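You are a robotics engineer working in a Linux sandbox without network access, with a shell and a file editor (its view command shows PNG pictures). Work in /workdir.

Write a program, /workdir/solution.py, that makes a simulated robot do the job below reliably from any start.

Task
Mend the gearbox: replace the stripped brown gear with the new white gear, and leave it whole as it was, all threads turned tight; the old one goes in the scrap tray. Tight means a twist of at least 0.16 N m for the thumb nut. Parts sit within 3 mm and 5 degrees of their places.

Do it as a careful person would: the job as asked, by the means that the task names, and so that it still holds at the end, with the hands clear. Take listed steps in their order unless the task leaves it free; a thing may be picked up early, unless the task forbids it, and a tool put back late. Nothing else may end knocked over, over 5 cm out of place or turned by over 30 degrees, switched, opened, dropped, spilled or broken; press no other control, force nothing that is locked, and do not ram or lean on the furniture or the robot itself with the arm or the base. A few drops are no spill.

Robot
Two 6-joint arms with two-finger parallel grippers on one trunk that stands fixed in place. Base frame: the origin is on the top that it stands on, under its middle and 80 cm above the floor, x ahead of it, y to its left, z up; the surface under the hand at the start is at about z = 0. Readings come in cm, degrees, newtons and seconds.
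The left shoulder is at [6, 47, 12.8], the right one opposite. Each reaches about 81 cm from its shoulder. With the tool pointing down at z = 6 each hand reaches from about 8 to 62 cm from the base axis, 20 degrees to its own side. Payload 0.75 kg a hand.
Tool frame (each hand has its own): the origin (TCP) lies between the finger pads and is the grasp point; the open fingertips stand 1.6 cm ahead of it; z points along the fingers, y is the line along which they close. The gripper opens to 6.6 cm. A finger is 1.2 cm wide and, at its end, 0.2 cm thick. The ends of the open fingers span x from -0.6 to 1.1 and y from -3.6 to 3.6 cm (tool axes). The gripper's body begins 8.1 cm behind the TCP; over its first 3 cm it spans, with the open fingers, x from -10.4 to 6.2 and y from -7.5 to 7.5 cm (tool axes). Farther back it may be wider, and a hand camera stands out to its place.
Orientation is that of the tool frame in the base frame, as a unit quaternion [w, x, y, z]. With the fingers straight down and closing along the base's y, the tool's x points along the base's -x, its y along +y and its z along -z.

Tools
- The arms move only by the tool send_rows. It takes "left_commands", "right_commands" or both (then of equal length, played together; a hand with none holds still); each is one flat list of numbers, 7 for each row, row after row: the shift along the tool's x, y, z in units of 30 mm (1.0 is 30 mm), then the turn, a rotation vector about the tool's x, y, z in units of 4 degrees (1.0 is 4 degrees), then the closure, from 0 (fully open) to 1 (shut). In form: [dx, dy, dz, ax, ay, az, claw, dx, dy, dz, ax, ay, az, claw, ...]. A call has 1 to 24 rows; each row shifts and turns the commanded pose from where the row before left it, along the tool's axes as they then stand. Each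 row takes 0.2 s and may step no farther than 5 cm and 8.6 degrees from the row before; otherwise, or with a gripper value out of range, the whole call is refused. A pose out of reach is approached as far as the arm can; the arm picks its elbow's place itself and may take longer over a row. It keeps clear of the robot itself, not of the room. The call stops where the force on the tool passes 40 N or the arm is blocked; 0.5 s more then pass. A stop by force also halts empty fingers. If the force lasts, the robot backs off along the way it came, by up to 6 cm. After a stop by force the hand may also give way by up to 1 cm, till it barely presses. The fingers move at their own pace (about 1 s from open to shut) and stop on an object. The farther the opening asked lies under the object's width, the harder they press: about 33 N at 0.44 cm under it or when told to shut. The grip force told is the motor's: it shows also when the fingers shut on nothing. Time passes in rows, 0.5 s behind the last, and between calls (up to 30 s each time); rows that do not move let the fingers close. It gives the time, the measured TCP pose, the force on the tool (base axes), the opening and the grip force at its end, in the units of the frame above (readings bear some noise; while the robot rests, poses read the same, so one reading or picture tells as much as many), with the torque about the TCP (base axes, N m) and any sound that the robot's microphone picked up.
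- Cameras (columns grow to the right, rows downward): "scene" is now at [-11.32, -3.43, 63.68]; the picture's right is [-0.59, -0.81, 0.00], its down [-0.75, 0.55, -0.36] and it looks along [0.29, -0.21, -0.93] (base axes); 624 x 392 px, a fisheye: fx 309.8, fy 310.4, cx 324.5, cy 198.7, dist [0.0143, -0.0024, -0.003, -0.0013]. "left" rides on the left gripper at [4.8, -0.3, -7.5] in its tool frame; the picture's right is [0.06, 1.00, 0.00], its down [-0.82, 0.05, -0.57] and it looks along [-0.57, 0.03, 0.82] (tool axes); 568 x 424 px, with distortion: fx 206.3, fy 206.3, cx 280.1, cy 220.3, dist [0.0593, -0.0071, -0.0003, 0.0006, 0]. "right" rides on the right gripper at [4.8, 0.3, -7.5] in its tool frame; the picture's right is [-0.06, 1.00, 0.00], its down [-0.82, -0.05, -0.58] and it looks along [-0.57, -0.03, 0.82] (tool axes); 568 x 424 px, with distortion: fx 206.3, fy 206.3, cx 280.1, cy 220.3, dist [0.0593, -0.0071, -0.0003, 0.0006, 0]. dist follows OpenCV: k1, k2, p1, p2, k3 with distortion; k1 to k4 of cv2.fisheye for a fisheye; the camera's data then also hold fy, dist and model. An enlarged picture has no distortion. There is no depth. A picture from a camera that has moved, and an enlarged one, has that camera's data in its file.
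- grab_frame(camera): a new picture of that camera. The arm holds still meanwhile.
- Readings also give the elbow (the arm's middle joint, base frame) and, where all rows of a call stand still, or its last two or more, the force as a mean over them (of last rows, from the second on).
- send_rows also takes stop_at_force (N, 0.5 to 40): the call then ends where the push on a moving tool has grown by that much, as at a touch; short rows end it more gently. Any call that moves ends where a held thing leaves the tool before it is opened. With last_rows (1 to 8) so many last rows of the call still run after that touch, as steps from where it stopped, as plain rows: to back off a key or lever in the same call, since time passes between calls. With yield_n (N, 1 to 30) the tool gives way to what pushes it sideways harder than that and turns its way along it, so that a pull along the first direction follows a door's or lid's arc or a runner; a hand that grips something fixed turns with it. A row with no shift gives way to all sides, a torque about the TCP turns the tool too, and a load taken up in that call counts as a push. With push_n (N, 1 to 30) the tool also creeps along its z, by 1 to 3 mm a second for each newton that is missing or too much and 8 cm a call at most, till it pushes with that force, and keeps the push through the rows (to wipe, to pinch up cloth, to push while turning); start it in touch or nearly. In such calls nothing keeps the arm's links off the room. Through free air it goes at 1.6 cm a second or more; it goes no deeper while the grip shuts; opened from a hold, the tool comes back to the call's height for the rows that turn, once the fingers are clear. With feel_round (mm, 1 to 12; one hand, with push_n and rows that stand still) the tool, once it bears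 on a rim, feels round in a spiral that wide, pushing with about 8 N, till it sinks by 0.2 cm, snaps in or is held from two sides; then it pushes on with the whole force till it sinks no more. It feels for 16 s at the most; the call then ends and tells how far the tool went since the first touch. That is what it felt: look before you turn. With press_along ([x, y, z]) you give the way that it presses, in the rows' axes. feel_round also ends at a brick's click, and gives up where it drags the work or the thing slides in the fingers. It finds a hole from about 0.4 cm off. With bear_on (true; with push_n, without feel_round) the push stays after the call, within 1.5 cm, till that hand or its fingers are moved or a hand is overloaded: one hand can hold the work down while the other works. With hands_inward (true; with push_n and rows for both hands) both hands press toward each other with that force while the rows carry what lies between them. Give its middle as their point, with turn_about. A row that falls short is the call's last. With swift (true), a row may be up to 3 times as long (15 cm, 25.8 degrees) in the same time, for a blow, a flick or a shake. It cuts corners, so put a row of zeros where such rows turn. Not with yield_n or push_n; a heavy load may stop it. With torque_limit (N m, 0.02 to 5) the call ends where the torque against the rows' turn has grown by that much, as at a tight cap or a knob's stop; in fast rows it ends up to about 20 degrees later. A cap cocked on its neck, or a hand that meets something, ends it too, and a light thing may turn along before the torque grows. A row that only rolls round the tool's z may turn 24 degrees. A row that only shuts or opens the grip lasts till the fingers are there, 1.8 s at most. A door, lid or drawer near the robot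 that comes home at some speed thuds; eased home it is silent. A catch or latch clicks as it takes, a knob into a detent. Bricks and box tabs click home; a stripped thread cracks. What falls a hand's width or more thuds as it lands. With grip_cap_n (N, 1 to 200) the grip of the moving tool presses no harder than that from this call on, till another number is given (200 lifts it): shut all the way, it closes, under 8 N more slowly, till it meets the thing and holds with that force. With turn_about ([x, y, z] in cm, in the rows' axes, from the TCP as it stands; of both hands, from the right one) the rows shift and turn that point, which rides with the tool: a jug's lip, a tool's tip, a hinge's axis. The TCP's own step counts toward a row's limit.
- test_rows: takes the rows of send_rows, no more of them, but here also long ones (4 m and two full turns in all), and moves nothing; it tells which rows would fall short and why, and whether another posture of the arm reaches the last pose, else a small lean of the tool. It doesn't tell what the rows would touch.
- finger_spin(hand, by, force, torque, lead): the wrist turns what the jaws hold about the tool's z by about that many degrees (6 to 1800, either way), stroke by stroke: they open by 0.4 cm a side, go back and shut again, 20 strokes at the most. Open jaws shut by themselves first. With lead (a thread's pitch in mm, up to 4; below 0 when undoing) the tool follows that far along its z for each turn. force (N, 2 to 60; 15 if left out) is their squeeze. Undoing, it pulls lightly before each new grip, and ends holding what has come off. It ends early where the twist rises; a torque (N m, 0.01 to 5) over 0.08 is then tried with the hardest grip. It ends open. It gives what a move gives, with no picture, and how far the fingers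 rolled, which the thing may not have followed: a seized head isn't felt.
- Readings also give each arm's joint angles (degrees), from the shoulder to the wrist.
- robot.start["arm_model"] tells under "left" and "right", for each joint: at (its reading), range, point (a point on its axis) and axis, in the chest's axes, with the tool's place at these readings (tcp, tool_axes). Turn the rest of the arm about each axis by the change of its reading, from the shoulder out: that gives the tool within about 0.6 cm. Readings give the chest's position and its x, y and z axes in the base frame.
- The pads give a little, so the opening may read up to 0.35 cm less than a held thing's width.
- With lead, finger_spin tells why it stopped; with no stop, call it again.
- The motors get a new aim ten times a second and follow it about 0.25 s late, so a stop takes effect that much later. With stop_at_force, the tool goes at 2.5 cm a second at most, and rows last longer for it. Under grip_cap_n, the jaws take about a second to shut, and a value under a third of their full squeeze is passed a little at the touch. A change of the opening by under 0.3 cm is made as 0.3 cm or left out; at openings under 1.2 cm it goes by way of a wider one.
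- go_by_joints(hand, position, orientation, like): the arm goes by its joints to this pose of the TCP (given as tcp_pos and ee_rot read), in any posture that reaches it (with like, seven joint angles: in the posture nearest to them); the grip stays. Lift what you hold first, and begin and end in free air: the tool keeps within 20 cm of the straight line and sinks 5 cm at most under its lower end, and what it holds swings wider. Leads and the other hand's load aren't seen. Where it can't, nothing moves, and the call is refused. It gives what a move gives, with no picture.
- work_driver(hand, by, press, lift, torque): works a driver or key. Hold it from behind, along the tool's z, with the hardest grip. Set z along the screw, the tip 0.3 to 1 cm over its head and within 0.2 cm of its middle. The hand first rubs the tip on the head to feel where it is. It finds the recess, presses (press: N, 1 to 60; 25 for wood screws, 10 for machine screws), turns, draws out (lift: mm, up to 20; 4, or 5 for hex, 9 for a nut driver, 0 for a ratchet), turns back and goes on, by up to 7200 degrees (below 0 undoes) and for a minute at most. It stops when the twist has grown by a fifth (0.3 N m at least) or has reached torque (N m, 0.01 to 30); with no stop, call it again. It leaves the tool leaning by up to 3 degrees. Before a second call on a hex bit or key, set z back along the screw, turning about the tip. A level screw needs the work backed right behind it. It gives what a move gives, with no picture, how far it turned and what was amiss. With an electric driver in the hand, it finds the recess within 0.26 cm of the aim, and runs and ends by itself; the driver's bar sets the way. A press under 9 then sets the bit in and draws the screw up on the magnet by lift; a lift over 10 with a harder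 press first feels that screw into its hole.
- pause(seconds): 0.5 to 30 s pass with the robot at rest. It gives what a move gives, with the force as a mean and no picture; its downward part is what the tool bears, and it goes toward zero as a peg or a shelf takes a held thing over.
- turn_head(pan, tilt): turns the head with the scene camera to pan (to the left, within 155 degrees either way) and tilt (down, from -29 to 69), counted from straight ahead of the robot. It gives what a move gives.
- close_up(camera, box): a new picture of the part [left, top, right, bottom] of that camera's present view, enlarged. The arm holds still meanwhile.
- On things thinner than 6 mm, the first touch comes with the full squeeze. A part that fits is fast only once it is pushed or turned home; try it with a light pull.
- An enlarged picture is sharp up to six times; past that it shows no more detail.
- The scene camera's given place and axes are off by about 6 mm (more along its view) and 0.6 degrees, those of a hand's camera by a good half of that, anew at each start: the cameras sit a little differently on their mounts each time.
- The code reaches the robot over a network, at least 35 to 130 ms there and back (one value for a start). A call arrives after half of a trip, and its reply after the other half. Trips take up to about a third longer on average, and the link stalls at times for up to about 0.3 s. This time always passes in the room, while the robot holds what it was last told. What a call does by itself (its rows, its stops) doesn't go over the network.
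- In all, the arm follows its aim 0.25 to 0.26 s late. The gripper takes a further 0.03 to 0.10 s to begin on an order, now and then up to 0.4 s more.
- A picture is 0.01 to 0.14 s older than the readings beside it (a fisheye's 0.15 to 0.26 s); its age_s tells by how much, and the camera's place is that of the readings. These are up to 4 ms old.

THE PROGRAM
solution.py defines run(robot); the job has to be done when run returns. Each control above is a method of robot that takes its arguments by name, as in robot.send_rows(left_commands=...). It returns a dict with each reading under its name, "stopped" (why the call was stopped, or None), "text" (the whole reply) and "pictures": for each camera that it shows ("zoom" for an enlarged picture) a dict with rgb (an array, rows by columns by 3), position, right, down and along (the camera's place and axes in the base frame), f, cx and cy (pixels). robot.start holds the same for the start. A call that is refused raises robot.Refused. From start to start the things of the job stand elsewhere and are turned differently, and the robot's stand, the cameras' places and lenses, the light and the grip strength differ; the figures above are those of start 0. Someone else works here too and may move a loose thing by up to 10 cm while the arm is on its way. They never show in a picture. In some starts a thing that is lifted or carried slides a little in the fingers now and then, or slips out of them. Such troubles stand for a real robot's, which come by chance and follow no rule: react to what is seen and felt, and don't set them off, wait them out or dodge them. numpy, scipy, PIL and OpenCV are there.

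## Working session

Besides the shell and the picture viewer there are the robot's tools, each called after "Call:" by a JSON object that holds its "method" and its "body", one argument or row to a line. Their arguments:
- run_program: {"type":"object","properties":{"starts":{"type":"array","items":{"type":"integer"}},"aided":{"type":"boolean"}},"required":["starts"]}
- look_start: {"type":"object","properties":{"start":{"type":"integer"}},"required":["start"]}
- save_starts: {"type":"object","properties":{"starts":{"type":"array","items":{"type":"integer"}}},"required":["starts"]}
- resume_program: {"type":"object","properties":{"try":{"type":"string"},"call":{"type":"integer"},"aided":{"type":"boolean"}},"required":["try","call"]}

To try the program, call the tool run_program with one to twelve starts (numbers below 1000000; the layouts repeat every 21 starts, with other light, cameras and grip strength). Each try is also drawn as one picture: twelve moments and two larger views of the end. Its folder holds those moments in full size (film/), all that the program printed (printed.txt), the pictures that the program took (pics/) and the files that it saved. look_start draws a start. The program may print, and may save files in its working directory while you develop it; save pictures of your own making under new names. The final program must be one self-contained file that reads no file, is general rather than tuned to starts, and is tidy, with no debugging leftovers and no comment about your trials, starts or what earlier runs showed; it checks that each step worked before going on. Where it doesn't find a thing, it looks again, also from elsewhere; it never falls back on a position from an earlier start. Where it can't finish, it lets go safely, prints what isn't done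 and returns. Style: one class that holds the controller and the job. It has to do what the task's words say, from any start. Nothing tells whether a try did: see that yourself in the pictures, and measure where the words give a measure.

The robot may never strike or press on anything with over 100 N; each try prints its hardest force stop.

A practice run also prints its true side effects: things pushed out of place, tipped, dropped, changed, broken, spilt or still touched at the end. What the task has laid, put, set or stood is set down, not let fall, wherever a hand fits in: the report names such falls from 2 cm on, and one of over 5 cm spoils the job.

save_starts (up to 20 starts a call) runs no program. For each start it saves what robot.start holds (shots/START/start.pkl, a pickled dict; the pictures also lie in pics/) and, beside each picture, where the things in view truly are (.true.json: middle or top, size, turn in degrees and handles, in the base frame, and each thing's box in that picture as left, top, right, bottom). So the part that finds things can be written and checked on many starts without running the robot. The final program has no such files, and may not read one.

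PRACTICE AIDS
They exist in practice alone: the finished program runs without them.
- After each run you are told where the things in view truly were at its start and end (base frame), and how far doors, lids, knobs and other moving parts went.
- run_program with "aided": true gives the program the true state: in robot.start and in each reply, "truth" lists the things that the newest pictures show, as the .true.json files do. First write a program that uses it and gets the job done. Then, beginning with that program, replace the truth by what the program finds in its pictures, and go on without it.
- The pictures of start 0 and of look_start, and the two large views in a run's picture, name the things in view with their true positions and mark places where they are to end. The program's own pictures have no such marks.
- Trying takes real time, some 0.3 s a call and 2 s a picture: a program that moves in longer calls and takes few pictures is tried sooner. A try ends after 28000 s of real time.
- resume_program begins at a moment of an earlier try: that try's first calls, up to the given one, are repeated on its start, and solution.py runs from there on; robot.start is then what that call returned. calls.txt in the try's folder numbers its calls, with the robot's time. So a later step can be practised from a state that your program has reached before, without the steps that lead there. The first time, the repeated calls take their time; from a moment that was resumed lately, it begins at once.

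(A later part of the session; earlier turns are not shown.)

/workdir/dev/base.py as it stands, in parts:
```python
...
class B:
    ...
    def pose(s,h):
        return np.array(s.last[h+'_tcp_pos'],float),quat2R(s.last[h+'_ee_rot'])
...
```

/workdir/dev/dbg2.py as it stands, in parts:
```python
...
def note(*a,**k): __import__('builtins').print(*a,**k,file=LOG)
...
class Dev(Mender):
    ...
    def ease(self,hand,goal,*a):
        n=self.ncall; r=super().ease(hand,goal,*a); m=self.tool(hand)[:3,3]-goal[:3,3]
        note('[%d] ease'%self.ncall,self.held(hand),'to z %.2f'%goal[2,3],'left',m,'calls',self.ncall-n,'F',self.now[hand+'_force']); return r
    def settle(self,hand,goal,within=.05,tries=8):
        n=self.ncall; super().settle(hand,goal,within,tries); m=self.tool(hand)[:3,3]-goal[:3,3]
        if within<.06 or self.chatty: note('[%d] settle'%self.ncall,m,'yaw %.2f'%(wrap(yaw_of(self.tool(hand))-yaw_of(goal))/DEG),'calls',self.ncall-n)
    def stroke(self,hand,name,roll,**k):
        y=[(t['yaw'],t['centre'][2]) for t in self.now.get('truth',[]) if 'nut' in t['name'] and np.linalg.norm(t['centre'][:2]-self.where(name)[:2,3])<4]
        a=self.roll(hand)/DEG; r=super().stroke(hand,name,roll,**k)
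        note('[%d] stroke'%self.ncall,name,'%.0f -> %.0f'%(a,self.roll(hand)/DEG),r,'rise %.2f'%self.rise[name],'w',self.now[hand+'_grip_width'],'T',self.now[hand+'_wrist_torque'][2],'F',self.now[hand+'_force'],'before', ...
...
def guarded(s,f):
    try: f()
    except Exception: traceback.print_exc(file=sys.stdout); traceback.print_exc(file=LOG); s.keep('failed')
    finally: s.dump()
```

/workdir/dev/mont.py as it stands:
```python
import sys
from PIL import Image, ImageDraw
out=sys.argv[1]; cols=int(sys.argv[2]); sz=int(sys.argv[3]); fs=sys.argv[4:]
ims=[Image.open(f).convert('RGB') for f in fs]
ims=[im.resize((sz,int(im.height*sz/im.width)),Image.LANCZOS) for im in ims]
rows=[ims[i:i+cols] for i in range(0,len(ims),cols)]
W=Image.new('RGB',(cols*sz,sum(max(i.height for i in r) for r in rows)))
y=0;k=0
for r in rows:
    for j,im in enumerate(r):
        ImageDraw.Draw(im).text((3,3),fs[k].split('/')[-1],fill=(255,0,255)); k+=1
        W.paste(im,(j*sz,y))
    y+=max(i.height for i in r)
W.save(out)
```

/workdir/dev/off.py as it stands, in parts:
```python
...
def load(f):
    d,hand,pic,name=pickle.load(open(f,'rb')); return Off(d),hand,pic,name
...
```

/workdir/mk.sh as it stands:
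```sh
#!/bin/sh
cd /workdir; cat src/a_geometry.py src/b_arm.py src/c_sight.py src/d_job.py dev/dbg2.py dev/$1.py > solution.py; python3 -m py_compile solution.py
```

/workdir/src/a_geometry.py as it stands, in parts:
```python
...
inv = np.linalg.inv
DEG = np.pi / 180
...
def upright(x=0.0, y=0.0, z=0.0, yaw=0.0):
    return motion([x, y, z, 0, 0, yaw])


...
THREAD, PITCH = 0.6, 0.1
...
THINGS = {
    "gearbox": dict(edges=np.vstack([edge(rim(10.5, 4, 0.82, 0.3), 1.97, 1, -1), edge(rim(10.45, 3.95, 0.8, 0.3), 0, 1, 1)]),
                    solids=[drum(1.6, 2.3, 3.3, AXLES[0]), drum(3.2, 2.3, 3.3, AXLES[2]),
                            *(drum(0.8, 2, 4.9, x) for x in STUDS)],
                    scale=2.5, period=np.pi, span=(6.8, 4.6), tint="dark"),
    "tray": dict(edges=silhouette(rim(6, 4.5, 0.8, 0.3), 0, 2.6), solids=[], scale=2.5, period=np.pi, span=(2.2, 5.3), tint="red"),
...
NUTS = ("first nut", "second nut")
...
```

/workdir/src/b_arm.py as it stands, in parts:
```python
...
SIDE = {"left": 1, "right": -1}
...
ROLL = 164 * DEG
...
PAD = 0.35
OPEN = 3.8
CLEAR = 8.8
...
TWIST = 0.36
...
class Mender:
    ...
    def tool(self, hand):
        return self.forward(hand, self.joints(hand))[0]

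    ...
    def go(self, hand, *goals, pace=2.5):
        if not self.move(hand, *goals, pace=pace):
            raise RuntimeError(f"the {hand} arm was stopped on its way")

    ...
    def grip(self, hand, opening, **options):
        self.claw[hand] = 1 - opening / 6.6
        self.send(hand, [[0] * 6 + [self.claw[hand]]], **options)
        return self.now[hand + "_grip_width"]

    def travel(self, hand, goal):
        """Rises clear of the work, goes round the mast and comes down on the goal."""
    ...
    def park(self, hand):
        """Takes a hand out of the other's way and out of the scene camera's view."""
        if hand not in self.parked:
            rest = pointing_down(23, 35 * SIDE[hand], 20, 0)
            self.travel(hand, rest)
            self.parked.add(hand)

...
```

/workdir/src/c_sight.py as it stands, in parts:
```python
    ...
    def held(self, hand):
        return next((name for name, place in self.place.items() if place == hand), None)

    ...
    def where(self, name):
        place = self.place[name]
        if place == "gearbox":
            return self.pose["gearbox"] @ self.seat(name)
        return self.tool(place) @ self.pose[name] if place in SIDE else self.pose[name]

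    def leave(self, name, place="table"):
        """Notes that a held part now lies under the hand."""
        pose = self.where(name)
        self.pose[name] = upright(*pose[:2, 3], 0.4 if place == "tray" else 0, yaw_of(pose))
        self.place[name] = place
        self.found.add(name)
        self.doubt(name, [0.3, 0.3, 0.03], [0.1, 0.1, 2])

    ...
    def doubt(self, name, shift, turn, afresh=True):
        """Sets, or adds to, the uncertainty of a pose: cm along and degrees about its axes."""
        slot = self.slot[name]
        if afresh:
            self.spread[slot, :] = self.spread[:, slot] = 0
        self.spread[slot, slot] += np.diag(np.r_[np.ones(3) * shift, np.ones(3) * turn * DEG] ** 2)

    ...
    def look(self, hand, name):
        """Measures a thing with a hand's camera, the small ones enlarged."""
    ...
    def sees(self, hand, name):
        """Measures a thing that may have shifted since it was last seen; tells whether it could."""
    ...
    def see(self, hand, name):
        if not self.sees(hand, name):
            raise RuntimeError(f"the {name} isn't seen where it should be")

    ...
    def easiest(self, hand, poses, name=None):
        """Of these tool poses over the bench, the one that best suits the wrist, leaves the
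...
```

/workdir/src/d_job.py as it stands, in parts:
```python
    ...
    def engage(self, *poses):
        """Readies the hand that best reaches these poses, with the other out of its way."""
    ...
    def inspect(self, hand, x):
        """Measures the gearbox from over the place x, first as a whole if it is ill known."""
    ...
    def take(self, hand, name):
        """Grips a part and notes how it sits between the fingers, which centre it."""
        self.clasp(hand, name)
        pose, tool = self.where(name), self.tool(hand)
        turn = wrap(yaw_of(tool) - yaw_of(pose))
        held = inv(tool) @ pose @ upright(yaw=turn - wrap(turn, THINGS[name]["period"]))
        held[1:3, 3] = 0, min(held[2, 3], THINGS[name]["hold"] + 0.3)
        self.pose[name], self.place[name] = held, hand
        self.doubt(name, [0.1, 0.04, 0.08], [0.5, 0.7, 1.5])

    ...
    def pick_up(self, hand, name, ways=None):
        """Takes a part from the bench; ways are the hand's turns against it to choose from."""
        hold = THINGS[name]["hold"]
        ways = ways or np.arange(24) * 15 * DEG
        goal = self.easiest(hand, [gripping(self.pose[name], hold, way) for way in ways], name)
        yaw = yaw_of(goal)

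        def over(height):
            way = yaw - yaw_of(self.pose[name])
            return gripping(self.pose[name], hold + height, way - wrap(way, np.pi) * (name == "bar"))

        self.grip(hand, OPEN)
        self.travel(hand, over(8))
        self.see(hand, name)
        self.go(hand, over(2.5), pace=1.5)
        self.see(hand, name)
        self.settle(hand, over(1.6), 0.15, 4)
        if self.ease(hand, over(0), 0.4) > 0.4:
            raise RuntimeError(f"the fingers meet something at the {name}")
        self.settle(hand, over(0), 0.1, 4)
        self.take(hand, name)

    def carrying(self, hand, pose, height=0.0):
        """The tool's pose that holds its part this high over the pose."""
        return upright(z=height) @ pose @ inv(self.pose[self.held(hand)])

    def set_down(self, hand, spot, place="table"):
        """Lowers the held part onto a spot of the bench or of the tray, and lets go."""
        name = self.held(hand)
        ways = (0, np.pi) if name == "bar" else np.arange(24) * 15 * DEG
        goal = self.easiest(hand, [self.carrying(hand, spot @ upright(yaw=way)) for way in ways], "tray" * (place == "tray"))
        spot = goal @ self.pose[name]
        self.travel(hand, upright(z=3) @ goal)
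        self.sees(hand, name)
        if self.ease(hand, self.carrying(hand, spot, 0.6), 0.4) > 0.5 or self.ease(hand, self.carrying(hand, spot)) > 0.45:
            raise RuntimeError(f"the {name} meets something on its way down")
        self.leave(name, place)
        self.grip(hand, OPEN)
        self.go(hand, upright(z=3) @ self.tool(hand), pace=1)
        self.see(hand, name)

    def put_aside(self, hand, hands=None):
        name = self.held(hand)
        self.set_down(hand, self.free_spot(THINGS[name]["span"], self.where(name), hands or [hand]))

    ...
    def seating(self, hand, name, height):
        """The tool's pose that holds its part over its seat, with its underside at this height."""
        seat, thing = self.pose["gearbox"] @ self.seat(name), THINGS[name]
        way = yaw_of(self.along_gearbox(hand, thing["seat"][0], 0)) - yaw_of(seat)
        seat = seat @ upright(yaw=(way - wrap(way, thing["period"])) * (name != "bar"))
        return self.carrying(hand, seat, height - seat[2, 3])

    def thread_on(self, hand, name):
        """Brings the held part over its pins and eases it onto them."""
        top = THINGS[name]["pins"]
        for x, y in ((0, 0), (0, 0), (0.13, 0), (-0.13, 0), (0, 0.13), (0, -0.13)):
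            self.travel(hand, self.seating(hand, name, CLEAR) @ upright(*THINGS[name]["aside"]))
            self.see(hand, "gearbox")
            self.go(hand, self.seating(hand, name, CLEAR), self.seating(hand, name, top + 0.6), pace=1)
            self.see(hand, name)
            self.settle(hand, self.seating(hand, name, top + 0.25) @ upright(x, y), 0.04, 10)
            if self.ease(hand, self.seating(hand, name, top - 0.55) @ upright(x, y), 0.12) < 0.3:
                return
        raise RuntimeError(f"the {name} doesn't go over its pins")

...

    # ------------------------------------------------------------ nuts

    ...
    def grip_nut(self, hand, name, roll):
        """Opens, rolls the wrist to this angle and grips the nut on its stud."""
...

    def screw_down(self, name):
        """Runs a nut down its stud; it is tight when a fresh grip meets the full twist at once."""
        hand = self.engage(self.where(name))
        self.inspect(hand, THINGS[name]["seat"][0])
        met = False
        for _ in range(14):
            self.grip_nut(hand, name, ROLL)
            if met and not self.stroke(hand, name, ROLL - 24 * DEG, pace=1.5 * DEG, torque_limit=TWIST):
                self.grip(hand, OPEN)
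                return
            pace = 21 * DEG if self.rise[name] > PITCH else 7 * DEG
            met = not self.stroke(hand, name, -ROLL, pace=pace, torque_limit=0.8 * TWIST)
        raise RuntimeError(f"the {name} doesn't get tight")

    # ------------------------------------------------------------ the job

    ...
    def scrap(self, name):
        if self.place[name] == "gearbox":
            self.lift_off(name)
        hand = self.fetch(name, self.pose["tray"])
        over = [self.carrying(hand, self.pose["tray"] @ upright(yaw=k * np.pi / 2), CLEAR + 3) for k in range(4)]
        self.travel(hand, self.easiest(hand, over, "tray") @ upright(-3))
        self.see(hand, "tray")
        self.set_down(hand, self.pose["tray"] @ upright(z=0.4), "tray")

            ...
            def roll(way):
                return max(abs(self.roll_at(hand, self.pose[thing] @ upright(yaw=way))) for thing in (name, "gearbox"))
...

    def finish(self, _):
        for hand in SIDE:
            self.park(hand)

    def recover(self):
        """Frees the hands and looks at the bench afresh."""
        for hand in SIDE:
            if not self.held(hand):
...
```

```bash
cd /workdir; cp -r src src_v2; python3 - <<'EOF'
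p='src/d_job.py'; s=open(p).read()
def rep(a,b):
    global s
    assert s.count(a)==1,(s.count(a),a)
    s=s.replace(a,b)
rep("[0.5, 0.7, 1.5])","[0.5, 0.7, 4 if name in NUTS else 1.5])")
rep("ways = ways or np.arange(24) * 15 * DEG","ways = ways or np.arange(7.5, 360, 15) * DEG")
rep('''        spot = goal @ self.pose[name]
        self.travel(hand, upright(z=3) @ goal)
        self.sees(hand, name)
        if self.ease(hand, self.carrying(hand, spot, 0.6), 0.4) > 0.5 or self.ease(hand, self.carrying(hand, spot)) > 0.45:
''','''        self.travel(hand, upright(z=3) @ goal)
        if self.ease(hand, upright(z=0.7) @ goal, 0.4) > 0.7 or self.ease(hand, upright(z=-0.1) @ goal) > 0.7:
''')
a=s.index("    def thread_on("); b=s.index("    # ------------------------------------------------------------ nuts")
s=s[:a]+'''    def height_on_gearbox(self, name):
        return (inv(self.pose["gearbox"]) @ self.where(name))[2, 3]

    def thread_on(self, hand, name):
        """Brings the held part over its pins and eases it onto them. It is on when it sinks
        clearly under their tops, as seen or as felt in another try."""
        top, depths = THINGS[name]["pins"], []
        for x, y in ((0, 0), (0, 0), (0, 0.15), (0, -0.15), (0.15, 0), (-0.15, 0), (0, 0.45), (0, 0)):
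            for step in THINGS[name]["aside"]:
                self.travel(hand, self.seating(hand, name, CLEAR) @ upright(step))
                self.see(hand, "gearbox")
            self.go(hand, self.seating(hand, name, CLEAR), self.seating(hand, name, top + 0.7), pace=1)
            self.look(hand, "gearbox")
            self.see(hand, name)
            self.settle(hand, self.seating(hand, name, top + 0.3) @ upright(x, y), 0.06, 8)
            self.ease(hand, self.seating(hand, name, top - 1) @ upright(x, y), 0.12)
            depths.append(top - self.height_on_gearbox(name))
            if depths[-1] > min(0.42, min(depths) + 0.4):
                return
            self.ease(hand, self.seating(hand, name, top + 0.8), 0.3)
        raise RuntimeError(f"the {name} doesn't go over its pins")

    def send_home(self, hand, name):
        """Lowers a part down its pins, turning or shifting it a little where it catches."""
        home = THINGS[name]["seat"][1]
        for k in (0, 1, -1, 2, -2, 3, -3, 4, -4):
            nudge = upright(0.05 * np.sign(k), 0.03 * (k % 3 - 1) * (k != 0)) if name == "bar" else upright(yaw=k * 2.5 * DEG)
            goal = self.seating(hand, name, home - 0.3) @ upright(PAD) @ nudge @ upright(-PAD)
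            if k:
                self.go(hand, upright(z=self.tool(hand)[2, 3] - goal[2, 3] + 0.05) @ goal, pace=0.3)
            self.ease(hand, goal, 0.15)
            if self.height_on_gearbox(name) < home + 0.35:
                return
        raise RuntimeError(f"the {name} doesn't go home")

'''+s[b:]
a=s.index("    def screw_down("); b=s.index("    # ------------------------------------------------------------ the job")
s=s[:a]+'''    def tighten(self, hand, name):
        """Turns a seated nut on in small steps; tells whether the twist has come up."""
        twist = 0
        for _ in range(12):
            self.stroke(hand, name, self.roll(hand) - np.clip(50 * (TWIST - twist), 2.5, 8) * DEG)
            twist = max(twist, self.now[hand + "_wrist_torque"][2])
            if twist >= TWIST:
                break
        return twist > 0.8 * TWIST

    def screw_down(self, name):
        """Runs a nut down its stud, slowly near the end, and tightens it with a fresh grip."""
        hand = self.engage(self.where(name))
        self.inspect(hand, THINGS[name]["seat"][0])
        seated = False
        for _ in range(14):
            self.grip_nut(hand, name, ROLL)
            if seated and self.tighten(hand, name):
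                self.grip(hand, OPEN)
                return
            pace = 21 * DEG if self.rise[name] > 1.3 * PITCH else 7 * DEG
            seated = not self.stroke(hand, name, -ROLL, pace=pace, torque_limit=0.12)
        raise RuntimeError(f"the {name} doesn't get tight")

'''+s[b:]
rep('self.easiest(hand, over, "tray") @ upright(-3))','self.easiest(hand, over, "tray"))')
rep('''    def finish(self, _):
        for hand in SIDE:
            self.park(hand)
''','''    def finish(self, _):
        for hand in SIDE:
            if self.held(hand):
                self.put_aside(hand)
            self.grip(hand, OPEN)
            self.park(hand)
''')
open(p,'w').write(s)
p='src/c_sight.py'; s=open(p).read()
rep("[0.1, 0.1, 2])","[0.1, 0.1, 3])")
open(p,'w').write(s)
EOF
cat >> dev/dbg2.py <<'EOF'
class Dev3(Dev):
    def height_on_gearbox(self,name):
        r=super().height_on_gearbox(name)
        import copy
        keep=copy.deepcopy((self.pose,self.offset,self.spread)); hand=self.place[name]
        self.doubt(hand,np.array([.2,.2,.2])*DEG,[.4,.4,.4],afresh=False)
        a=self.look(hand,'gearbox'); b=self.sees(hand,name)
        v=(inv(self.pose['gearbox'])@self.where(name))[:3,3]-[THINGS[name]['seat'][0],0,0]
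        self.pose,self.offset,self.spread=keep
        key={'first nut':'nut','second nut':'nut','white gear':'white','bar':'bar'}[name]
        t=[(t['centre'],t.get('tilt')) for t in self.now.get('truth',[]) if key in t['name'] and np.linalg.norm(t['centre'][:2]-self.where(name)[:2,3])<4]
        note('HEIGHT',name,'felt %.2f'%r,'seen',v,a,b,'truth',t)
        return r
EOF
cat > dev/e14.py <<'EOF'

def run(robot):
    s=Dev3(robot); guarded(s,s.run)
EOF
./mk.sh e14; cat dev/last.sh
```

```text
ls -d /workdir/runs/* | tail -1
```

Call:
{"method": "run_program", "body": {
  "starts": [7,12,5,6,10,11],
  "aided": true
}}

```text
start 7: the program ran to its end; ended at 660 s after 454 calls; force stops 0; side effects: none; picture: runs/020_start7/film.png
truly, at the start (base frame, cm): gearbox base middle [11.4, 11.0, 3.4], turned -91.0 degrees; white gear middle [1.5, 14.5, 1.2], turned 29.0 degrees; black output wheel middle [11.3, 7.2, 3.5], turned -91.0 degrees; bearing bar middle [11.4, 11.0, 5.3], turned -91.0 degrees; thumb nut middle [11.5, 19.8, 6.4], turned -91.0 degrees; thumb nut middle [11.2, 2.2, 6.4], turned -91.0 degrees; stripped brown gear middle [11.4, 12.6, 3.5], turned -84.0 degrees; scrap tray top [13.4, -20.2, 0.4], turned -105.0 degrees; usb stick middle [34.5, 9.5, 0.4], turned -87.0 degrees; usb stick middle [40.0, 10.0, 0.4], turned -96.0 degrees; bench scale tare button middle [33.9, -15.5, 1.9], slid to -0.0 (shut 0.0, open 0.2); bench scale middle [42.5, -10.0, 0.9], turned -90.0 degrees; usb stick middle [45.5, 10.0, 0.4], turned -82.0 degrees; usb stick middle [34.0, 20.0, 0.4], turned -94.0 degrees; usb stick middle [39.5, 19.5, 0.4], turned -85.0 degrees; usb stick middle [45.0, 20.0, 0.4], turned -102.0 degrees
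truly, at the end (base frame, cm): gearbox base middle [11.4, 11.0, 3.4], turned -91.0 degrees; brass pinion middle [11.5, 16.4, 3.5], turned -91.0 degrees; white gear middle [11.4, 12.6, 3.5], turned 37.0 degrees; black output wheel middle [11.3, 7.2, 3.5], turned -91.0 degrees; bearing bar middle [11.4, 11.0, 5.3], turned -91.0 degrees; thumb nut middle [11.5, 19.8, 6.3], turned 178.0 degrees; thumb nut middle [11.2, 2.2, 6.3], turned -164.0 degrees; stripped brown gear middle [13.4, -20.4, 1.6], turned -75.0 degrees; scrap tray top [13.4, -20.2, 0.4], turned -105.0 degrees; dowel pin middle [36.4, 33.9, 2.9], turned -90.0 degrees; dowel pin middle [36.4, 39.1, 2.9], turned -90.0 degrees; sponge middle [26.0, -52.0, 1.6]; scrap tray middle [13.4, -20.2, 1.3], turned -105.0 degrees; pin stand middle [39.0, 36.5, 0.9], turned -90.0 degrees; dowel pin middle [41.6, 33.9, 2.9], turned -90.0 degrees; steel parts dish middle [39.0, -29.0, 2.1], turned -90.0 degrees
truly, parts that move: bench scale tare button slides from 0 (shut) to 2 (open) mm: -0 at the start, -0 to -0 on the way, -0 at the end; spray bottle trigger turns from 0 (shut) to 20 (open) degrees: -0 at the start, -0 to -0 on the way, -0 at the end
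The gearbox is mended.

start 12: the program ran to its end; ended at 669 s after 448 calls; force stops 0; side effects: none; picture: runs/020_start12/film.png
truly, at the start (base frame, cm): gearbox base middle [22.6, 21.2, 3.4], turned -98.0 degrees; brass pinion middle [23.3, 26.6, 3.5], turned -98.0 degrees; white gear middle [23.3, 1.9, 1.2], turned 152.0 degrees; black output wheel middle [22.1, 17.4, 3.5], turned -98.0 degrees; bearing bar middle [22.6, 21.2, 5.3], turned -98.0 degrees; thumb nut middle [23.8, 29.9, 6.4], turned -98.0 degrees; thumb nut middle [21.4, 12.5, 6.4], turned -98.0 degrees; stripped brown gear middle [22.8, 22.8, 3.5], turned -90.0 degrees; scrap tray top [15.1, -14.2, 0.4], turned 128.0 degrees; spray bottle trigger middle [38.7, -44.1, 22.5], turned to -0.0 degrees (shut 0.0, open 20.0); spray bottle middle [40.0, -47.5, 13.5], turned -70.0 degrees; index table disc middle [61.5, -38.0, 7.3], turned to 0.0 degrees (shut 0.0, open 360.0); sponge middle [26.0, -47.0, 1.6]; steel parts dish middle [39.0, -24.0, 2.1], turned -90.0 degrees; dowel pin middle [36.4, 38.9, 2.9], turned -90.0 degrees; dowel pin middle [36.4, 44.1, 2.9], turned -90.0 degrees
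truly, at the end (base frame, cm): gearbox base middle [22.6, 21.2, 3.4], turned -98.0 degrees; brass pinion middle [23.3, 26.6, 3.5], turned -98.0 degrees; white gear middle [22.8, 22.8, 3.5], turned 120.0 degrees; black output wheel middle [22.1, 17.5, 3.5], turned -98.0 degrees; bearing bar middle [22.6, 21.2, 5.3], turned -98.0 degrees; thumb nut middle [23.7, 29.9, 6.3], turned 156.0 degrees; thumb nut middle [21.4, 12.5, 6.3], turned -172.0 degrees; stripped brown gear middle [15.1, -14.3, 1.6], turned -83.0 degrees; scrap tray top [15.1, -14.2, 0.4], turned 128.0 degrees; spray bottle trigger middle [38.7, -44.1, 22.5], turned to -0.0 degrees (shut 0.0, open 20.0); dowel pin middle [36.4, 38.9, 2.9], turned -90.0 degrees; sponge middle [26.0, -47.0, 1.6]; spray bottle middle [40.0, -47.5, 13.5], turned -70.0 degrees; usb stick middle [34.0, 25.0, 0.4], turned -94.0 degrees; dowel pin middle [41.6, 38.9, 2.9], turned -90.0 degrees; pin stand middle [39.0, 41.5, 0.9], turned -90.0 degrees
truly, parts that move: spray bottle trigger turns from 0 (shut) to 20 (open) degrees: -0 at the start, -0 to -0 on the way, -0 at the end; index table disc turns from 0 (shut) to 360 (open) degrees: 0 at the start, 0 to 0 on the way, 0 at the end; bench scale tare button slides from 0 (shut) to 2 (open) mm: -0 at the start, -0 to -0 on the way, -0 at the end
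Trouble: the bar slipped out of the fingers.
The gearbox is mended.

start 5: the program ran to its end; ended at 706 s after 451 calls; force stops 0; side effects: none; picture: runs/020_start5/film.png
truly, at the start (base frame, cm): gearbox base middle [21.3, 9.7, 3.4], turned -85.0 degrees; brass pinion middle [20.8, 15.1, 3.5], turned -85.0 degrees; white gear middle [1.0, 17.7, 1.2], turned -66.0 degrees; black output wheel middle [21.6, 5.9, 3.5], turned -85.0 degrees; bearing bar middle [21.3, 9.7, 5.3], turned -85.0 degrees; thumb nut middle [20.5, 18.4, 6.4], turned -85.0 degrees; thumb nut middle [22.1, 0.9, 6.4], turned -85.0 degrees; stripped brown gear middle [21.1, 11.3, 3.5], turned -77.0 degrees; scrap tray top [0.0, -21.0, 0.4], turned -90.0 degrees; bench scale tare button middle [33.9, -15.5, 1.9], slid to -0.0 (shut 0.0, open 0.2); bench scale middle [42.5, -10.0, 0.9], turned -90.0 degrees; dowel pin middle [36.4, 39.1, 2.9], turned -90.0 degrees; dowel pin middle [36.4, 33.9, 2.9], turned -90.0 degrees; dowel pin middle [41.6, 39.1, 2.9], turned -90.0 degrees; dowel pin middle [41.6, 33.9, 2.9], turned -90.0 degrees; usb stick middle [34.5, 9.5, 0.4], turned -87.0 degrees
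truly, at the end (base frame, cm): gearbox base middle [21.3, 9.7, 3.4], turned -85.0 degrees; brass pinion middle [20.8, 15.1, 3.5], turned -85.0 degrees; white gear middle [21.1, 11.3, 3.5], turned -62.0 degrees; black output wheel middle [21.6, 5.9, 3.5], turned -85.0 degrees; bearing bar middle [21.3, 9.7, 5.3], turned -84.0 degrees; thumb nut middle [20.5, 18.4, 6.3], turned 172.0 degrees; thumb nut middle [22.1, 0.9, 6.3], turned -160.0 degrees; stripped brown gear middle [-0.1, -21.0, 1.6], turned -45.0 degrees; scrap tray top [0.0, -21.0, 0.4], turned -90.0 degrees; dowel pin middle [36.4, 33.9, 2.9], turned -90.0 degrees; dowel pin middle [36.4, 39.1, 2.9], turned -90.0 degrees; steel parts dish middle [39.0, -29.0, 2.1], turned -90.0 degrees; pin stand middle [39.0, 36.5, 0.9], turned -90.0 degrees; sponge middle [26.0, -52.0, 1.6]; dowel pin middle [41.6, 33.9, 2.9], turned -90.0 degrees; dowel pin middle [41.6, 39.1, 2.9], turned -90.0 degrees
truly, parts that move: bench scale tare button slides from 0 (shut) to 2 (open) mm: -0 at the start, -0 to -0 on the way, -0 at the end
The gearbox is mended.

start 6: the program ran to its end; ended at 118 s after 79 calls; force stops 0; side effects: none; picture: runs/020_start6/film.png
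truly, at the start (base frame, cm): gearbox base middle [18.7, 8.8, 3.4], turned -99.0 degrees; brass pinion middle [19.6, 14.2, 3.5], turned -99.0 degrees; white gear middle [-0.1, 12.3, 1.2], turned 63.0 degrees; black output wheel middle [18.1, 5.1, 3.5], turned -99.0 degrees; bearing bar middle [18.7, 8.8, 5.3], turned -99.0 degrees; thumb nut middle [20.1, 17.5, 6.4], turned -99.0 degrees; thumb nut middle [17.3, 0.1, 6.4], turned -99.0 degrees; stripped brown gear middle [19.0, 10.4, 3.5], turned -92.0 degrees; scrap tray top [11.8, -16.7, 0.4], turned 168.0 degrees; dowel pin middle [36.4, 33.9, 2.9], turned -90.0 degrees; dowel pin middle [41.6, 33.9, 2.9], turned -90.0 degrees; bench scale tare button middle [33.9, -15.5, 1.9], slid to -0.0 (shut 0.0, open 0.2); usb stick middle [34.5, 9.5, 0.4], turned -87.0 degrees; dowel pin middle [36.4, 39.1, 2.9], turned -90.0 degrees; dowel pin middle [41.6, 39.1, 2.9], turned -90.0 degrees; bench scale middle [42.5, -10.0, 0.9], turned -90.0 degrees
truly, at the end (base frame, cm): gearbox base middle [18.7, 8.8, 3.4], turned -99.0 degrees; brass pinion middle [19.6, 14.2, 3.5], turned -99.0 degrees; white gear middle [-0.1, 12.3, 1.2], turned 63.0 degrees; black output wheel middle [18.1, 5.1, 3.5], turned -99.0 degrees; bearing bar middle [18.7, 8.8, 5.3], turned -99.0 degrees; thumb nut middle [20.1, 17.5, 6.4], turned -99.0 degrees; thumb nut middle [17.3, 0.1, 6.4], turned -99.0 degrees; stripped brown gear middle [19.0, 10.4, 3.5], turned -92.0 degrees; scrap tray top [11.8, -16.7, 0.4], turned 168.0 degrees; dowel pin middle [36.4, 33.9, 2.9], turned -90.0 degrees; dowel pin middle [36.4, 39.1, 2.9], turned -90.0 degrees; sponge middle [26.0, -52.0, 1.6]; steel parts dish middle [39.0, -29.0, 2.1], turned -90.0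 degrees; pin stand middle [39.0, 36.5, 0.9], turned -90.0 degrees; dowel pin middle [41.6, 33.9, 2.9], turned -90.0 degrees; dowel pin middle [41.6, 39.1, 2.9], turned -90.0 degrees
truly, parts that move: bench scale tare button slides from 0 (shut) to 2 (open) mm: -0 at the start, -0 to -0 on the way, -0 at the end; spray bottle trigger turns from 0 (shut) to 20 (open) degrees: -0 at the start, -0 to -0 on the way, -0 at the end
Trouble: the gearbox isn't seen where it should be.
Trouble: the gearbox isn't seen where it should be.
Trouble: the gearbox isn't seen where it should be.
Trouble: the gearbox isn't seen where it should be.
Trouble: the gearbox isn't seen where it should be.
Not done: take_off first nut, take_off second nut, take_off bar, scrap brown gear, fit white gear, fit bar, fasten first nut, fasten second nut, finish job

start 10: the program ran to its end; ended at 711 s after 455 calls; force stops 0; side effects: none; picture: runs/020_start10/film.png
truly, at the start (base frame, cm): gearbox base middle [18.1, -17.7, 3.4], turned -77.0 degrees; brass pinion middle [16.9, -12.4, 3.5], turned -77.0 degrees; white gear middle [22.9, 2.0, 1.2], turned -77.0 degrees; black output wheel middle [19.0, -21.4, 3.5], turned -77.0 degrees; bearing bar middle [18.1, -17.7, 5.3], turned -77.0 degrees; thumb nut middle [16.1, -9.1, 6.4], turned -77.0 degrees; thumb nut middle [20.2, -26.2, 6.4], turned -77.0 degrees; stripped brown gear middle [17.7, -16.1, 3.5], turned -69.0 degrees; scrap tray top [0.0, -26.0, 0.4], turned -90.0 degrees; usb stick middle [34.5, 4.5, 0.4], turned -87.0 degrees; usb stick middle [40.0, 5.0, 0.4], turned -96.0 degrees; usb stick middle [34.0, 15.0, 0.4], turned -94.0 degrees; spray bottle trigger middle [38.7, -54.1, 22.5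], turned to -0.0 degrees (shut 0.0, open 20.0); usb stick middle [45.5, 5.0, 0.4], turned -82.0 degrees; usb stick middle [39.5, 14.5, 0.4], turned -85.0 degrees; bench scale middle [42.5, -15.0, 0.9], turned -90.0 degrees
truly, at the end (base frame, cm): gearbox base middle [18.1, -17.7, 3.4], turned -77.0 degrees; brass pinion middle [16.9, -12.4, 3.5], turned -77.0 degrees; white gear middle [17.8, -16.1, 3.5], turned -54.0 degrees; black output wheel middle [19.0, -21.4, 3.5], turned -77.0 degrees; bearing bar middle [18.1, -17.6, 5.3], turned -77.0 degrees; thumb nut middle [16.1, -9.1, 6.3], turned -157.0 degrees; thumb nut middle [20.1, -26.2, 6.3], turned -105.0 degrees; stripped brown gear middle [0.4, -26.1, 1.6], turned -60.0 degrees; scrap tray top [0.0, -26.0, 0.4], turned -90.0 degrees; dowel pin middle [36.4, 34.1, 2.9], turned -90.0 degrees; dowel pin middle [36.4, 28.9, 2.9], turned -90.0 degrees; steel parts dish middle [39.0, -34.0, 2.1], turned -90.0 degrees; spray bottle trigger middle [38.7, -54.1, 22.5], turned to -0.0 degrees (shut 0.0, open 20.0); pin stand middle [39.0, 31.5, 0.9], turned -90.0 degrees; dowel pin middle [41.6, 34.1, 2.9], turned -90.0 degrees; bench scale tare button middle [33.9, -20.5, 1.9], slid to -0.0 (shut 0.0, open 0.2)
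truly, parts that move: spray bottle trigger turns from 0 (shut) to 20 (open) degrees: -0 at the start, -0 to -0 on the way, -0 at the end; bench scale tare button slides from 0 (shut) to 2 (open) mm: -0 at the start, -0 to -0 on the way, -0 at the end
Trouble: the gearbox isn't seen where it should be.
The gearbox is mended.

start 11: the program ran to its end; ended at 661 s after 446 calls; force stops 0; side effects: none; picture: runs/020_start11/film.png
truly, at the start (base frame, cm): gearbox base middle [16.1, -14.5, 3.4], turned -93.0 degrees; brass pinion middle [16.4, -9.1, 3.5], turned -93.0 degrees; white gear middle [8.0, 7.1, 1.2], turned -105.0 degrees; black output wheel middle [15.9, -18.3, 3.5], turned -93.0 degrees; bearing bar middle [16.1, -14.5, 5.3], turned -93.0 degrees; thumb nut middle [16.5, -5.7, 6.4], turned -93.0 degrees; thumb nut middle [15.7, -23.3, 6.4], turned -93.0 degrees; stripped brown gear middle [16.2, -12.9, 3.5], turned -85.0 degrees; scrap tray top [0.0, -21.0, 0.4], turned -90.0 degrees; spray bottle trigger middle [38.7, -49.1, 22.5], turned to -0.0 degrees (shut 0.0, open 20.0); dowel pin middle [41.6, 39.1, 2.9], turned -90.0 degrees; dowel pin middle [36.4, 39.1, 2.9], turned -90.0 degrees; dowel pin middle [41.6, 33.9, 2.9], turned -90.0 degrees; dowel pin middle [36.4, 33.9, 2.9], turned -90.0 degrees; pin stand middle [39.0, 36.5, 0.9], turned -90.0 degrees; spray bottle middle [40.0, -52.5, 13.5], turned -70.0 degrees
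truly, at the end (base frame, cm): gearbox base middle [16.1, -14.5, 3.4], turned -93.0 degrees; brass pinion middle [16.4, -9.1, 3.5], turned -93.0 degrees; white gear middle [16.2, -12.9, 3.5], turned -71.0 degrees; black output wheel middle [15.9, -18.3, 3.5], turned -93.0 degrees; bearing bar middle [16.1, -14.5, 5.3], turned -93.0 degrees; thumb nut middle [16.5, -5.7, 6.3], turned 163.0 degrees; thumb nut middle [15.7, -23.3, 6.3], turned 137.0 degrees; stripped brown gear middle [0.6, -21.0, 1.6], turned -71.0 degrees; scrap tray top [0.0, -21.0, 0.4], turned -90.0 degrees; dowel pin middle [36.4, 33.9, 2.9], turned -90.0 degrees; dowel pin middle [36.4, 39.1, 2.9], turned -90.0 degrees; sponge middle [26.0, -52.0, 1.6]; steel parts dish middle [39.0, -29.0, 2.1], turned -90.0 degrees; pin stand middle [39.0, 36.5, 0.9], turned -90.0 degrees; dowel pin middle [41.6, 33.9, 2.9], turned -90.0 degrees; dowel pin middle [41.6, 39.1, 2.9], turned -90.0 degrees
truly, parts that move: spray bottle trigger turns from 0 (shut) to 20 (open) degrees: -0 at the start, -0 to -0 on the way, -0 at the end; bench scale tare button slides from 0 (shut) to 2 (open) mm: -0 at the start, -0 to -0 on the way, -0 at the end
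The gearbox is mended.
```

```bash
cd /workdir; grep -h -E "HEIGHT" runs/020_*/dev.txt; echo; head -40 runs/020_start6/dev.txt; echo; head -30 runs/020_start10/dev.txt; cat dev/show.py; cat dev/off.py
```

```text
HEIGHT white gear felt 4.39 seen [ 0.01 -0.03  4.47] True True truth [([17.7, -16.1, 5.6], 1)]
HEIGHT white gear felt 2.28 seen [-0.   -0.01  2.37] True True truth [([17.8, -16.1, 3.5], 1)]
HEIGHT bar felt 5.98 seen [-0.   -0.02  6.02] True True truth [([18.1, -17.6, 6.3], 0)]
HEIGHT bar felt 4.91 seen [-0.03  0.03  4.95] True True truth [([18.1, -17.6, 5.3], 0)]
HEIGHT first nut felt 6.35 seen [ 0.05 -0.04  6.38] True True truth [([16.1, -9.1, 7.0], 0)]
HEIGHT second nut felt 6.31 seen [ 0.02 -0.09  6.3 ] True True truth [([20.1, -26.3, 7.0], 0)]
HEIGHT white gear felt 5.55 seen [0.64 0.   5.45] True True truth [([16.2, -13.5, 6.7], 0)]
HEIGHT white gear felt 4.56 seen [ 0.   -0.    4.59] True True truth [([16.2, -12.9, 5.7], 1)]
HEIGHT white gear felt 2.34 seen [0.01 0.01 2.37] True True truth [([16.2, -12.9, 3.5], 1)]
HEIGHT bar felt 5.89 seen [ 0.01 -0.03  5.92] True True truth [([16.1, -14.6, 6.2], 1)]
HEIGHT bar felt 4.94 seen [-0.03 -0.01  4.95] True True truth [([16.1, -14.5, 5.3], 0)]
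HEIGHT first nut felt 6.37 seen [-0.05 -0.02  6.37] True True truth [([16.5, -5.7, 7.0], 0)]
HEIGHT second nut felt 6.32 seen [-0.02 -0.03  6.34] True True truth [([15.7, -23.3, 7.0], 0)]
HEIGHT white gear felt 4.52 seen [ 0.02 -0.02  4.51] True True truth [([22.8, 22.8, 5.7], 0)]
HEIGHT white gear felt 2.35 seen [-0.01 -0.01  2.37] True True truth [([22.8, 22.8, 3.5], 0)]
HEIGHT bar felt 5.87 seen [0.   0.05 5.9 ] True True truth [([22.7, 21.2, 6.2], 0)]
HEIGHT bar felt 4.91 seen [0.   0.03 4.95] True True truth [([22.6, 21.2, 5.3], 0)]
HEIGHT first nut felt 6.33 seen [-0.   -0.04  6.35] True True truth [([23.7, 29.9, 7.0], 0)]
HEIGHT second nut felt 6.39 seen [ 0.01 -0.04  6.38] True True truth [([21.4, 12.5, 7.0], 0)]
HEIGHT white gear felt 4.59 seen [0.04 0.01 4.59] True True truth [([21.2, 11.3, 5.7], 0)]
HEIGHT white gear felt 2.39 seen [-0.01 -0.    2.37] True True truth [([21.1, 11.3, 3.5], 0)]
HEIGHT bar felt 5.74 seen [-0.02 -0.08  5.74] True True truth [([21.2, 9.7, 6.0], 0)]
HEIGHT bar felt 4.97 seen [-0.07  0.    4.96] True True truth [([21.3, 9.7, 5.3], 0)]
HEIGHT first nut felt 6.40 seen [0.   0.05 6.44] True True truth [([20.4, 18.5, 7.0], 0)]
HEIGHT second nut felt 6.34 seen [ 0.08 -0.01  6.35] True True truth [([22.1, 0.9, 6.9], 0)]
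HEIGHT white gear felt 4.41 seen [-0.02  0.01  4.4 ] True True truth [([11.4, 12.6, 5.5], 0)]
HEIGHT white gear felt 2.35 seen [-0.   -0.02  2.36] True True truth [([11.4, 12.6, 3.5], 0)]
HEIGHT bar felt 6.14 seen [-0.    0.01  6.13] True True truth [([11.4, 11.0, 6.4], 0)]
HEIGHT bar felt 4.94 seen [-0.08  0.01  4.94] True True truth [([11.4, 11.0, 5.3], 0)]
HEIGHT first nut felt 6.38 seen [0.   0.01 6.42] True True truth [([11.5, 19.8, 7.0], 0)]
HEIGHT second nut felt 6.36 seen [0.08 0.03 6.37] True True truth [([11.2, 2.2, 6.9], 0)]

===== prepare parts
gearbox at [-4.8 -1.2], match 0.51
      truth gearbox base [18.7, 8.8, 3.4] -99.0 0
tray at [ 12.8 -18.4], match 0.66
white gear at [ 0.4 11.5], match 0.70
      truth gearbox base [18.7, 8.8, 3.4] -99.0 0
      truth white gear [-0.1, 12.3, 1.2] 63.0 0
      truth stripped brown gear [19.0, 10.4, 3.5] -92.0 0
KEPT prepare 7 t 8.8
===== take_off first nut
[11] fingers    n  66 share 0.93 surprise 1.3 [ 0.08  0.24  0.22 -0.    0.03 -0.13]
[12] fingers    n  66 share 0.93 surprise 1.5 [-0.01  0.    0.02 -0.09  0.02 -0.12]
[17] gearbox    n 127 share 0.38 surprise 2.8 [ 1.87 -4.59  1.77 -5.59 -1.94 -1.71]
[18] gearbox    n  95 share 0.41 surprise 1.8 [ 0.86 -1.   -1.25  0.21 -0.43  0.93]
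[19] gearbox    n 112 share 0.42 surprise 2.5 [ 2.5  -3.79  2.25 -5.08 -2.48 -5.01]
Trouble: the gearbox isn't seen where it should be.
KEPT before recover 19 t 24.1
gearbox at [-4.8 -1.2], match 0.51
      truth gearbox base [18.7, 8.8, 3.4] -99.0 0
tray at [ 12.8 -18.4], match 0.67
white gear at [ 0.4 11.5], match 0.70
      truth gearbox base [18.7, 8.8, 3.4] -99.0 0
      truth white gear [-0.1, 12.3, 1.2] 63.0 0
      truth stripped brown gear [19.0, 10.4, 3.5] -92.0 0
[31] gearbox    n 139 share 0.41 surprise 1.7 [ 0.17 -1.65 -0.93 -0.55  0.14 -2.06]
[32] gearbox    n  99 share 0.44 surprise 2.8 [-1.94 -5.19  2.64 -6.61  0.27 -4.49]
[33] gearbox    n 129 share 0.27 surprise 2.4 [-1.25 -3.84  2.02 -4.51 -0.34 -9.95]
Trouble: the gearbox isn't seen where it should be.
KEPT before recover 33 t 45.0
gearbox at [-4.8 -1.2], match 0.51
      truth gearbox base [18.7, 8.8, 3.4] -99.0 0
tray at [ 12.8 -18.4], match 0.66
white gear at [ 0.4 11.5], match 0.70
      truth gearbox base [18.7, 8.8, 3.4] -99.0 0
      truth white gear [-0.1, 12.3, 1.2] 63.0 0
      truth stripped brown gear [19.0, 10.4, 3.5] -92.0 0
[45] gearbox    n 126 share 0.39 surprise 2.6 [-0.97 -4.1   1.14 -4.1  -0.78 -8.75]
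[46] gearbox    n 181 share 0.37 surprise 1.9 [-0.02 -1.87 -0.04 -0.91 -1.5  -7.37]
[47] gearbox    n 129 share 0.38 surprise 2.8 [ -0.05  -4.74   2.15  -5.6   -1.89 -10.97]
Trouble: the gearbox isn't seen where it should be.

===== prepare parts
gearbox at [ 18.4 -17.6], match 0.56
      truth gearbox base [18.1, -17.7, 3.4] -77.0 0
tray at [ -0.  -26.4], match 0.69
white gear at [22.7  2.3], match 0.75
      truth gearbox base [18.1, -17.7, 3.4] -77.0 0
      truth white gear [22.9, 2.0, 1.2] -77.0 0
      truth stripped brown gear [17.7, -16.1, 3.5] -69.0 0
KEPT prepare 6 t 7.0
===== take_off first nut
[10] fingers    n  66 share 0.93 surprise 2.7 [ 0.54  0.15 -0.94  0.11  0.01 -0.23]
[11] fingers    n  66 share 0.93 surprise 1.5 [-0.01  0.01  0.    0.07  0.16 -0.13]
[15] gearbox    n 204 share 1.00 surprise 1.2 [-0.92 -0.58 -0.12 -0.11  1.81  2.89]
[18] gearbox    n 114 share 0.99 surprise 1.3 [-0.02  0.28 -0.03  0.05 -0.05  0.12]
[23] gearbox    n 200 share 0.92 surprise 2.4 [-0.21  0.04  0.03  0.17 -0.08  0.31]
[27] stroke first nut -163 -> 163 True rise 0.09 w 2.24 T -0.07 F [1.2, 3.0, 1.0] before [(-77.0, 6.4)]
[30] gearbox    n 245 share 0.95 surprise 0.6 [ 0.02  0.04  0.02  0.02 -0.01  0.07]
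[36] stroke first nut -163 -> 163 True rise 0.18 w 2.24 T -0.06 F [1.4, 4.9, 0.6] before [(-109.0, 6.4)]
[39] gearbox    n 200 share 0.98 surprise 0.7 [-0.01 -0.06 -0.   -0.02 -0.   -0.07]
[41] stroke first nut -164 -> 164 True rise 0.27 w 2.24 T -0.05 F [0.8, 2.4, -0.2] before [(-141.0, 6.5)]
[44] gearbox    n 246 share 0.96 surprise 0.7 [ 0.02  0.04 -0.02 -0.01 -0.02 -0.02]
[48] stroke first nut -164 -> 164 True rise 0.36 w 2.24 T -0.09 F [2.8, 7.1, -1.1] before [(-172.0, 6.6)]
[53] gearbox    n 199 share 0.99 surprise 0.7 [ 0.01  0.01  0.02  0.03 -0.    0.15]
[58] stroke first nut -163 -> 163 True rise 0.45 w 2.27 T -0.03 F [1.4, 5.0, -0.5] before [(157.0, 6.7)]
[61] gearbox    n 198 share 0.99 surprise 0.4 [-0.01 -0.01  0.01  0.01 -0.03  0.06]
[63] stroke first nut -164 -> 163 True rise 0.54 w 2.27 T -0.06 F [0.7, 2.1, -2.8] before [(124.0, 6.8)]
[66] gearbox    n 199 share 0.98 surprise 0.8 [-0.   -0.03 -0.01 -0.   -0.01 -0.15]
[70] stroke first nut -163 -> 163 True rise 0.60 w 2.27 T -0.11 F [1.2, 3.1, -0.4] before [(92.0, 6.9)]
[72] ease first nut to z 9.72 left [-0.07  0.02 -0.22] calls 1 F [0.0, 0.3, -2.1]
[77] ease first nut to z 2.73 left [0.   0.02 0.09] calls 1 F [-1.1, 0.2, 1.5]
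exec(open('/workdir/dev/off.py').read())
fs=[]
for i,a in enumerate(sys.argv[1:]):
    r,c=a.split(':'); f='/workdir/runs/%s/m_%03d.pkl'%(r.replace('s','_start'),int(c))
    s,h,p,n=load(f)
    if 'nut' in n: s.doubt(n,0,[0,0,4],afresh=False)
    s.measure(h,p,n); print(a,n,line(s.last)); fs.append('/tmp/v_%s.jpg'%a.replace(':','_')); draw(s.last,fs[-1],gamma=.7)
os.system('python3 /workdir/dev/mont.py /tmp/m1.jpg %d %d '%((3,640) if len(fs)<10 else (4,480))+' '.join(fs))
"""offline harness: exec current sources, load m_*.pkl"""
import pickle,sys,os,glob
src=''.join(open('/workdir/src/'+f).read() for f in ('a_geometry.py','b_arm.py','c_sight.py','d_job.py'))
exec(compile(src,'sol','exec'))
np.set_printoptions(precision=2, suppress=True, linewidth=200)
class Off(Mender):
    def __init__(self,d): self.__dict__.update(d); self.last=None
    def fitted(self,pic,view,step,edges_seen,expected,name,share):
        self.last=dict(pic=pic,view=view@motion(step),step=step,edges=edges_seen(view@motion(step)),share=share,surprise=np.sqrt(step@np.linalg.solve(expected,step)),sig=np.sqrt(expected.diagonal())/np.repeat([1,DEG],3))
def load(f):
    d,hand,pic,name=pickle.load(open(f,'rb')); return Off(d),hand,pic,name
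def draw(L,out,z=1.5,gamma=1):
    im=np.ascontiguousarray(L['pic']['rgb'][...,::-1]); im=(255*(im/255)**gamma).astype(np.uint8); im=cv2.resize(im,None,fx=z,fy=z,interpolation=cv2.INTER_CUBIC)
    for u in (project(L['pic'],carry(L['view'],L['edges'][:,:3]))+.5)*z-.5: cv2.circle(im,(int(u[0]*16),int(u[1]*16)),18,(255,0,255),-1,cv2.LINE_AA,4)
    cv2.imwrite(out,im)
def line(L): return 'n %3d share %.2f surprise %.1f %s sig %s'%(len(L['edges']),L['share'],L['surprise'],L['step']/np.repeat([1,DEG],3),L['sig'])
```

```bash
cd /workdir; ls runs/020_start6/pics | head -8; grep -n "isn't seen" -B8 -A12 runs/020_start10/dev.txt | cut -c1-170; echo; awk '/===== fit white/,/===== fit bar/' runs/020_start11/dev.txt | cut -c1-170
```

```text
000_left.json
000_left.png
000_right.json
000_right.png
000_scene.json
000_scene.png
006_scene.json
006_scene.png
75-===== fit white gear
76-[186] white gear n 152 share 0.98 surprise 0.7 [-0.25 -0.54  0.   -0.12  0.06  0.03]
77-[188] white gear n 139 share 0.95 surprise 1.0 [ 0.03  0.09  0.01  0.08  0.09 -0.08]
78-[190] ease None to z 2.90 left [0.01 0.09 0.26] calls 1 F [0.3, -0.2, 1.8]
79-[195] gearbox    n 121 share 0.83 surprise 0.6 [-0.19  0.01  0.07  0.11  0.26  0.24]
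80-[197] gearbox    n  78 share 0.48 surprise 1.2 [-0.1  -0.1  -0.07 -0.06  0.02  0.1 ]
81-[198] gearbox    n  78 share 0.49 surprise 0.8 [-0.07 -0.12 -0.09 -0.1  -0.09  0.08]
82-[199] gearbox    n  78 share 0.47 surprise 0.7 [-0.06 -0.12 -0.09 -0.08 -0.11  0.1 ]
83:Trouble: the gearbox isn't seen where it should be.
84-KEPT before recover 199 t 308.0
85-gearbox at [ 17.6 -17.6], match 0.69
86-      truth gearbox base [18.1, -17.7, 3.4] -77.0 0
87-tray at [ -0.  -26.4], match 0.44
88-bar at [ 26.  -15.3], match 0.85
89-      truth bearing bar [26.2, -15.6, 0.4] -74.0 0
90-first nut at [  7.2 -13.8], match 0.72
91-      truth thumb nut [7.4, -13.8, 0.7] -85.0 0
92-      truth thumb nut [25.6, -34.5, 0.7] -129.0 0
93-second nut at [ 25.5 -34.4], match 0.61
94-      truth thumb nut [7.4, -13.8, 0.7] -85.0 0
95-      truth thumb nut [25.6, -34.5, 0.7] -129.0 0

===== fit white gear
[190] white gear n 152 share 0.97 surprise 2.4 [-2.04  0.88  0.03  0.1   0.21  0.98]
[192] white gear n 139 share 0.95 surprise 0.7 [ 0.05  0.04  0.06  0.    0.04 -0.1 ]
[197] ease None to z 2.90 left [-0.04  0.12  0.23] calls 1 F [0.0, 1.5, 1.3]
[204] gearbox    n 119 share 0.81 surprise 0.4 [ 0.04  0.11 -0.03  0.04 -0.01 -0.2 ]
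[206] gearbox    n  84 share 0.52 surprise 0.5 [-0.04 -0.08 -0.01 -0.05  0.04 -0.02]
[207] gearbox    n  78 share 0.67 surprise 1.9 [ 0.57 -0.09 -0.04 -0.07 -0.22 -0.01]
[209] gearbox    n  90 share 0.15 surprise 0.8 [-0.1   0.03  0.03 -0.    0.13 -0.01]
[210] white gear n 101 share 0.87 surprise 0.5 [-0.   -0.   -0.04 -0.11  0.27 -0.05]
  >> 217 send_rows stopped in row 7 (right hand): the force on the tool changed by as much as was asked; the commanded pose now lies on the row's lin
  >> 218 send_rows stopped in row 4 (right hand): the force on the tool changed by as much as was asked; the commanded pose now lies on the row's lin
[218] ease white gear to z 7.29 left [ 0.03 -0.07  1.05] calls 2 F [0.2, -0.2, 1.1]
[219] gearbox    n 123 share 0.76 surprise 2.4 [-0.67  0.03  0.08  0.05  1.14 -0.14]
[220] white gear n 101 share 0.93 surprise 0.3 [-0.    0.    0.   -0.02 -0.07 -0.05]
HEIGHT white gear felt 5.55 seen [0.64 0.   5.45] True True truth [([16.2, -13.5, 6.7], 0)]
[221] ease white gear to z 9.09 left [-0.04 -0.21 -0.37] calls 1 F [-0.5, 0.0, -2.3]
[224] gearbox    n 121 share 0.77 surprise 2.3 [-0.55  0.07  0.17  0.16  0.81  0.11]
[226] gearbox    n  84 share 0.79 surprise 0.9 [-0.1  -0.02 -0.04 -0.11  0.06 -0.09]
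[228] gearbox    n  90 share 0.77 surprise 0.4 [-0.02  0.02 -0.    0.01 -0.06 -0.05]
[229] white gear n 101 share 0.87 surprise 0.4 [-0.    0.   -0.   -0.01  0.07 -0.05]
[233] ease white gear to z 7.29 left [0.   0.01 0.06] calls 1 F [1.1, -0.4, 2.2]
[234] gearbox    n 120 share 0.59 surprise 0.3 [-0.02  0.01 -0.02  0.04  0.05 -0.02]
[235] white gear n 101 share 0.91 surprise 0.5 [ 0.   -0.    0.01 -0.01 -0.14 -0.08]
HEIGHT white gear felt 4.56 seen [ 0.   -0.    4.59] True True truth [([16.2, -12.9, 5.7], 1)]
  >> 236 send_rows stopped in row 18 (right hand): the force on the tool changed by as much as was asked; the commanded pose now lies on the row's li
  >> 237 send_rows stopped in row 3 (right hand): the force on the tool changed by as much as was asked; the commanded pose now lies on the row's lin
[237] ease white gear to z 4.79 left [0.03 0.04 0.33] calls 2 F [0.8, -0.4, 1.0]
[238] gearbox    n 133 share 0.58 surprise 0.5 [-0.04  0.02 -0.02  0.05 -0.07 -0.03]
[239] white gear n 100 share 0.70 surprise 0.8 [-0.01 -0.    0.02  0.02 -0.06 -0.12]
HEIGHT white gear felt 2.34 seen [0.01 0.01 2.37] True True truth [([16.2, -12.9, 3.5], 1)]
KEPT fit 240 t 348.9
===== fit bar
```

```bash
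cd /workdir; cat > /tmp/sv.py <<'EOF'
exec(open('/workdir/dev/off.py').read())
f=sys.argv[1]
d,shots=pickle.load(open(f,'rb'))
ims=[p['rgb'][...,::-1] for p,v in shots]
h=max(i.shape[0] for i in ims)
cv2.imwrite('/tmp/m1.jpg',np.hstack([np.pad(i,((0,h-i.shape[0]),(0,0),(0,0))) for i in ims]))
EOF
python3 /tmp/sv.py runs/020_start6/f_007.pkl
```

```text
(no output)
```

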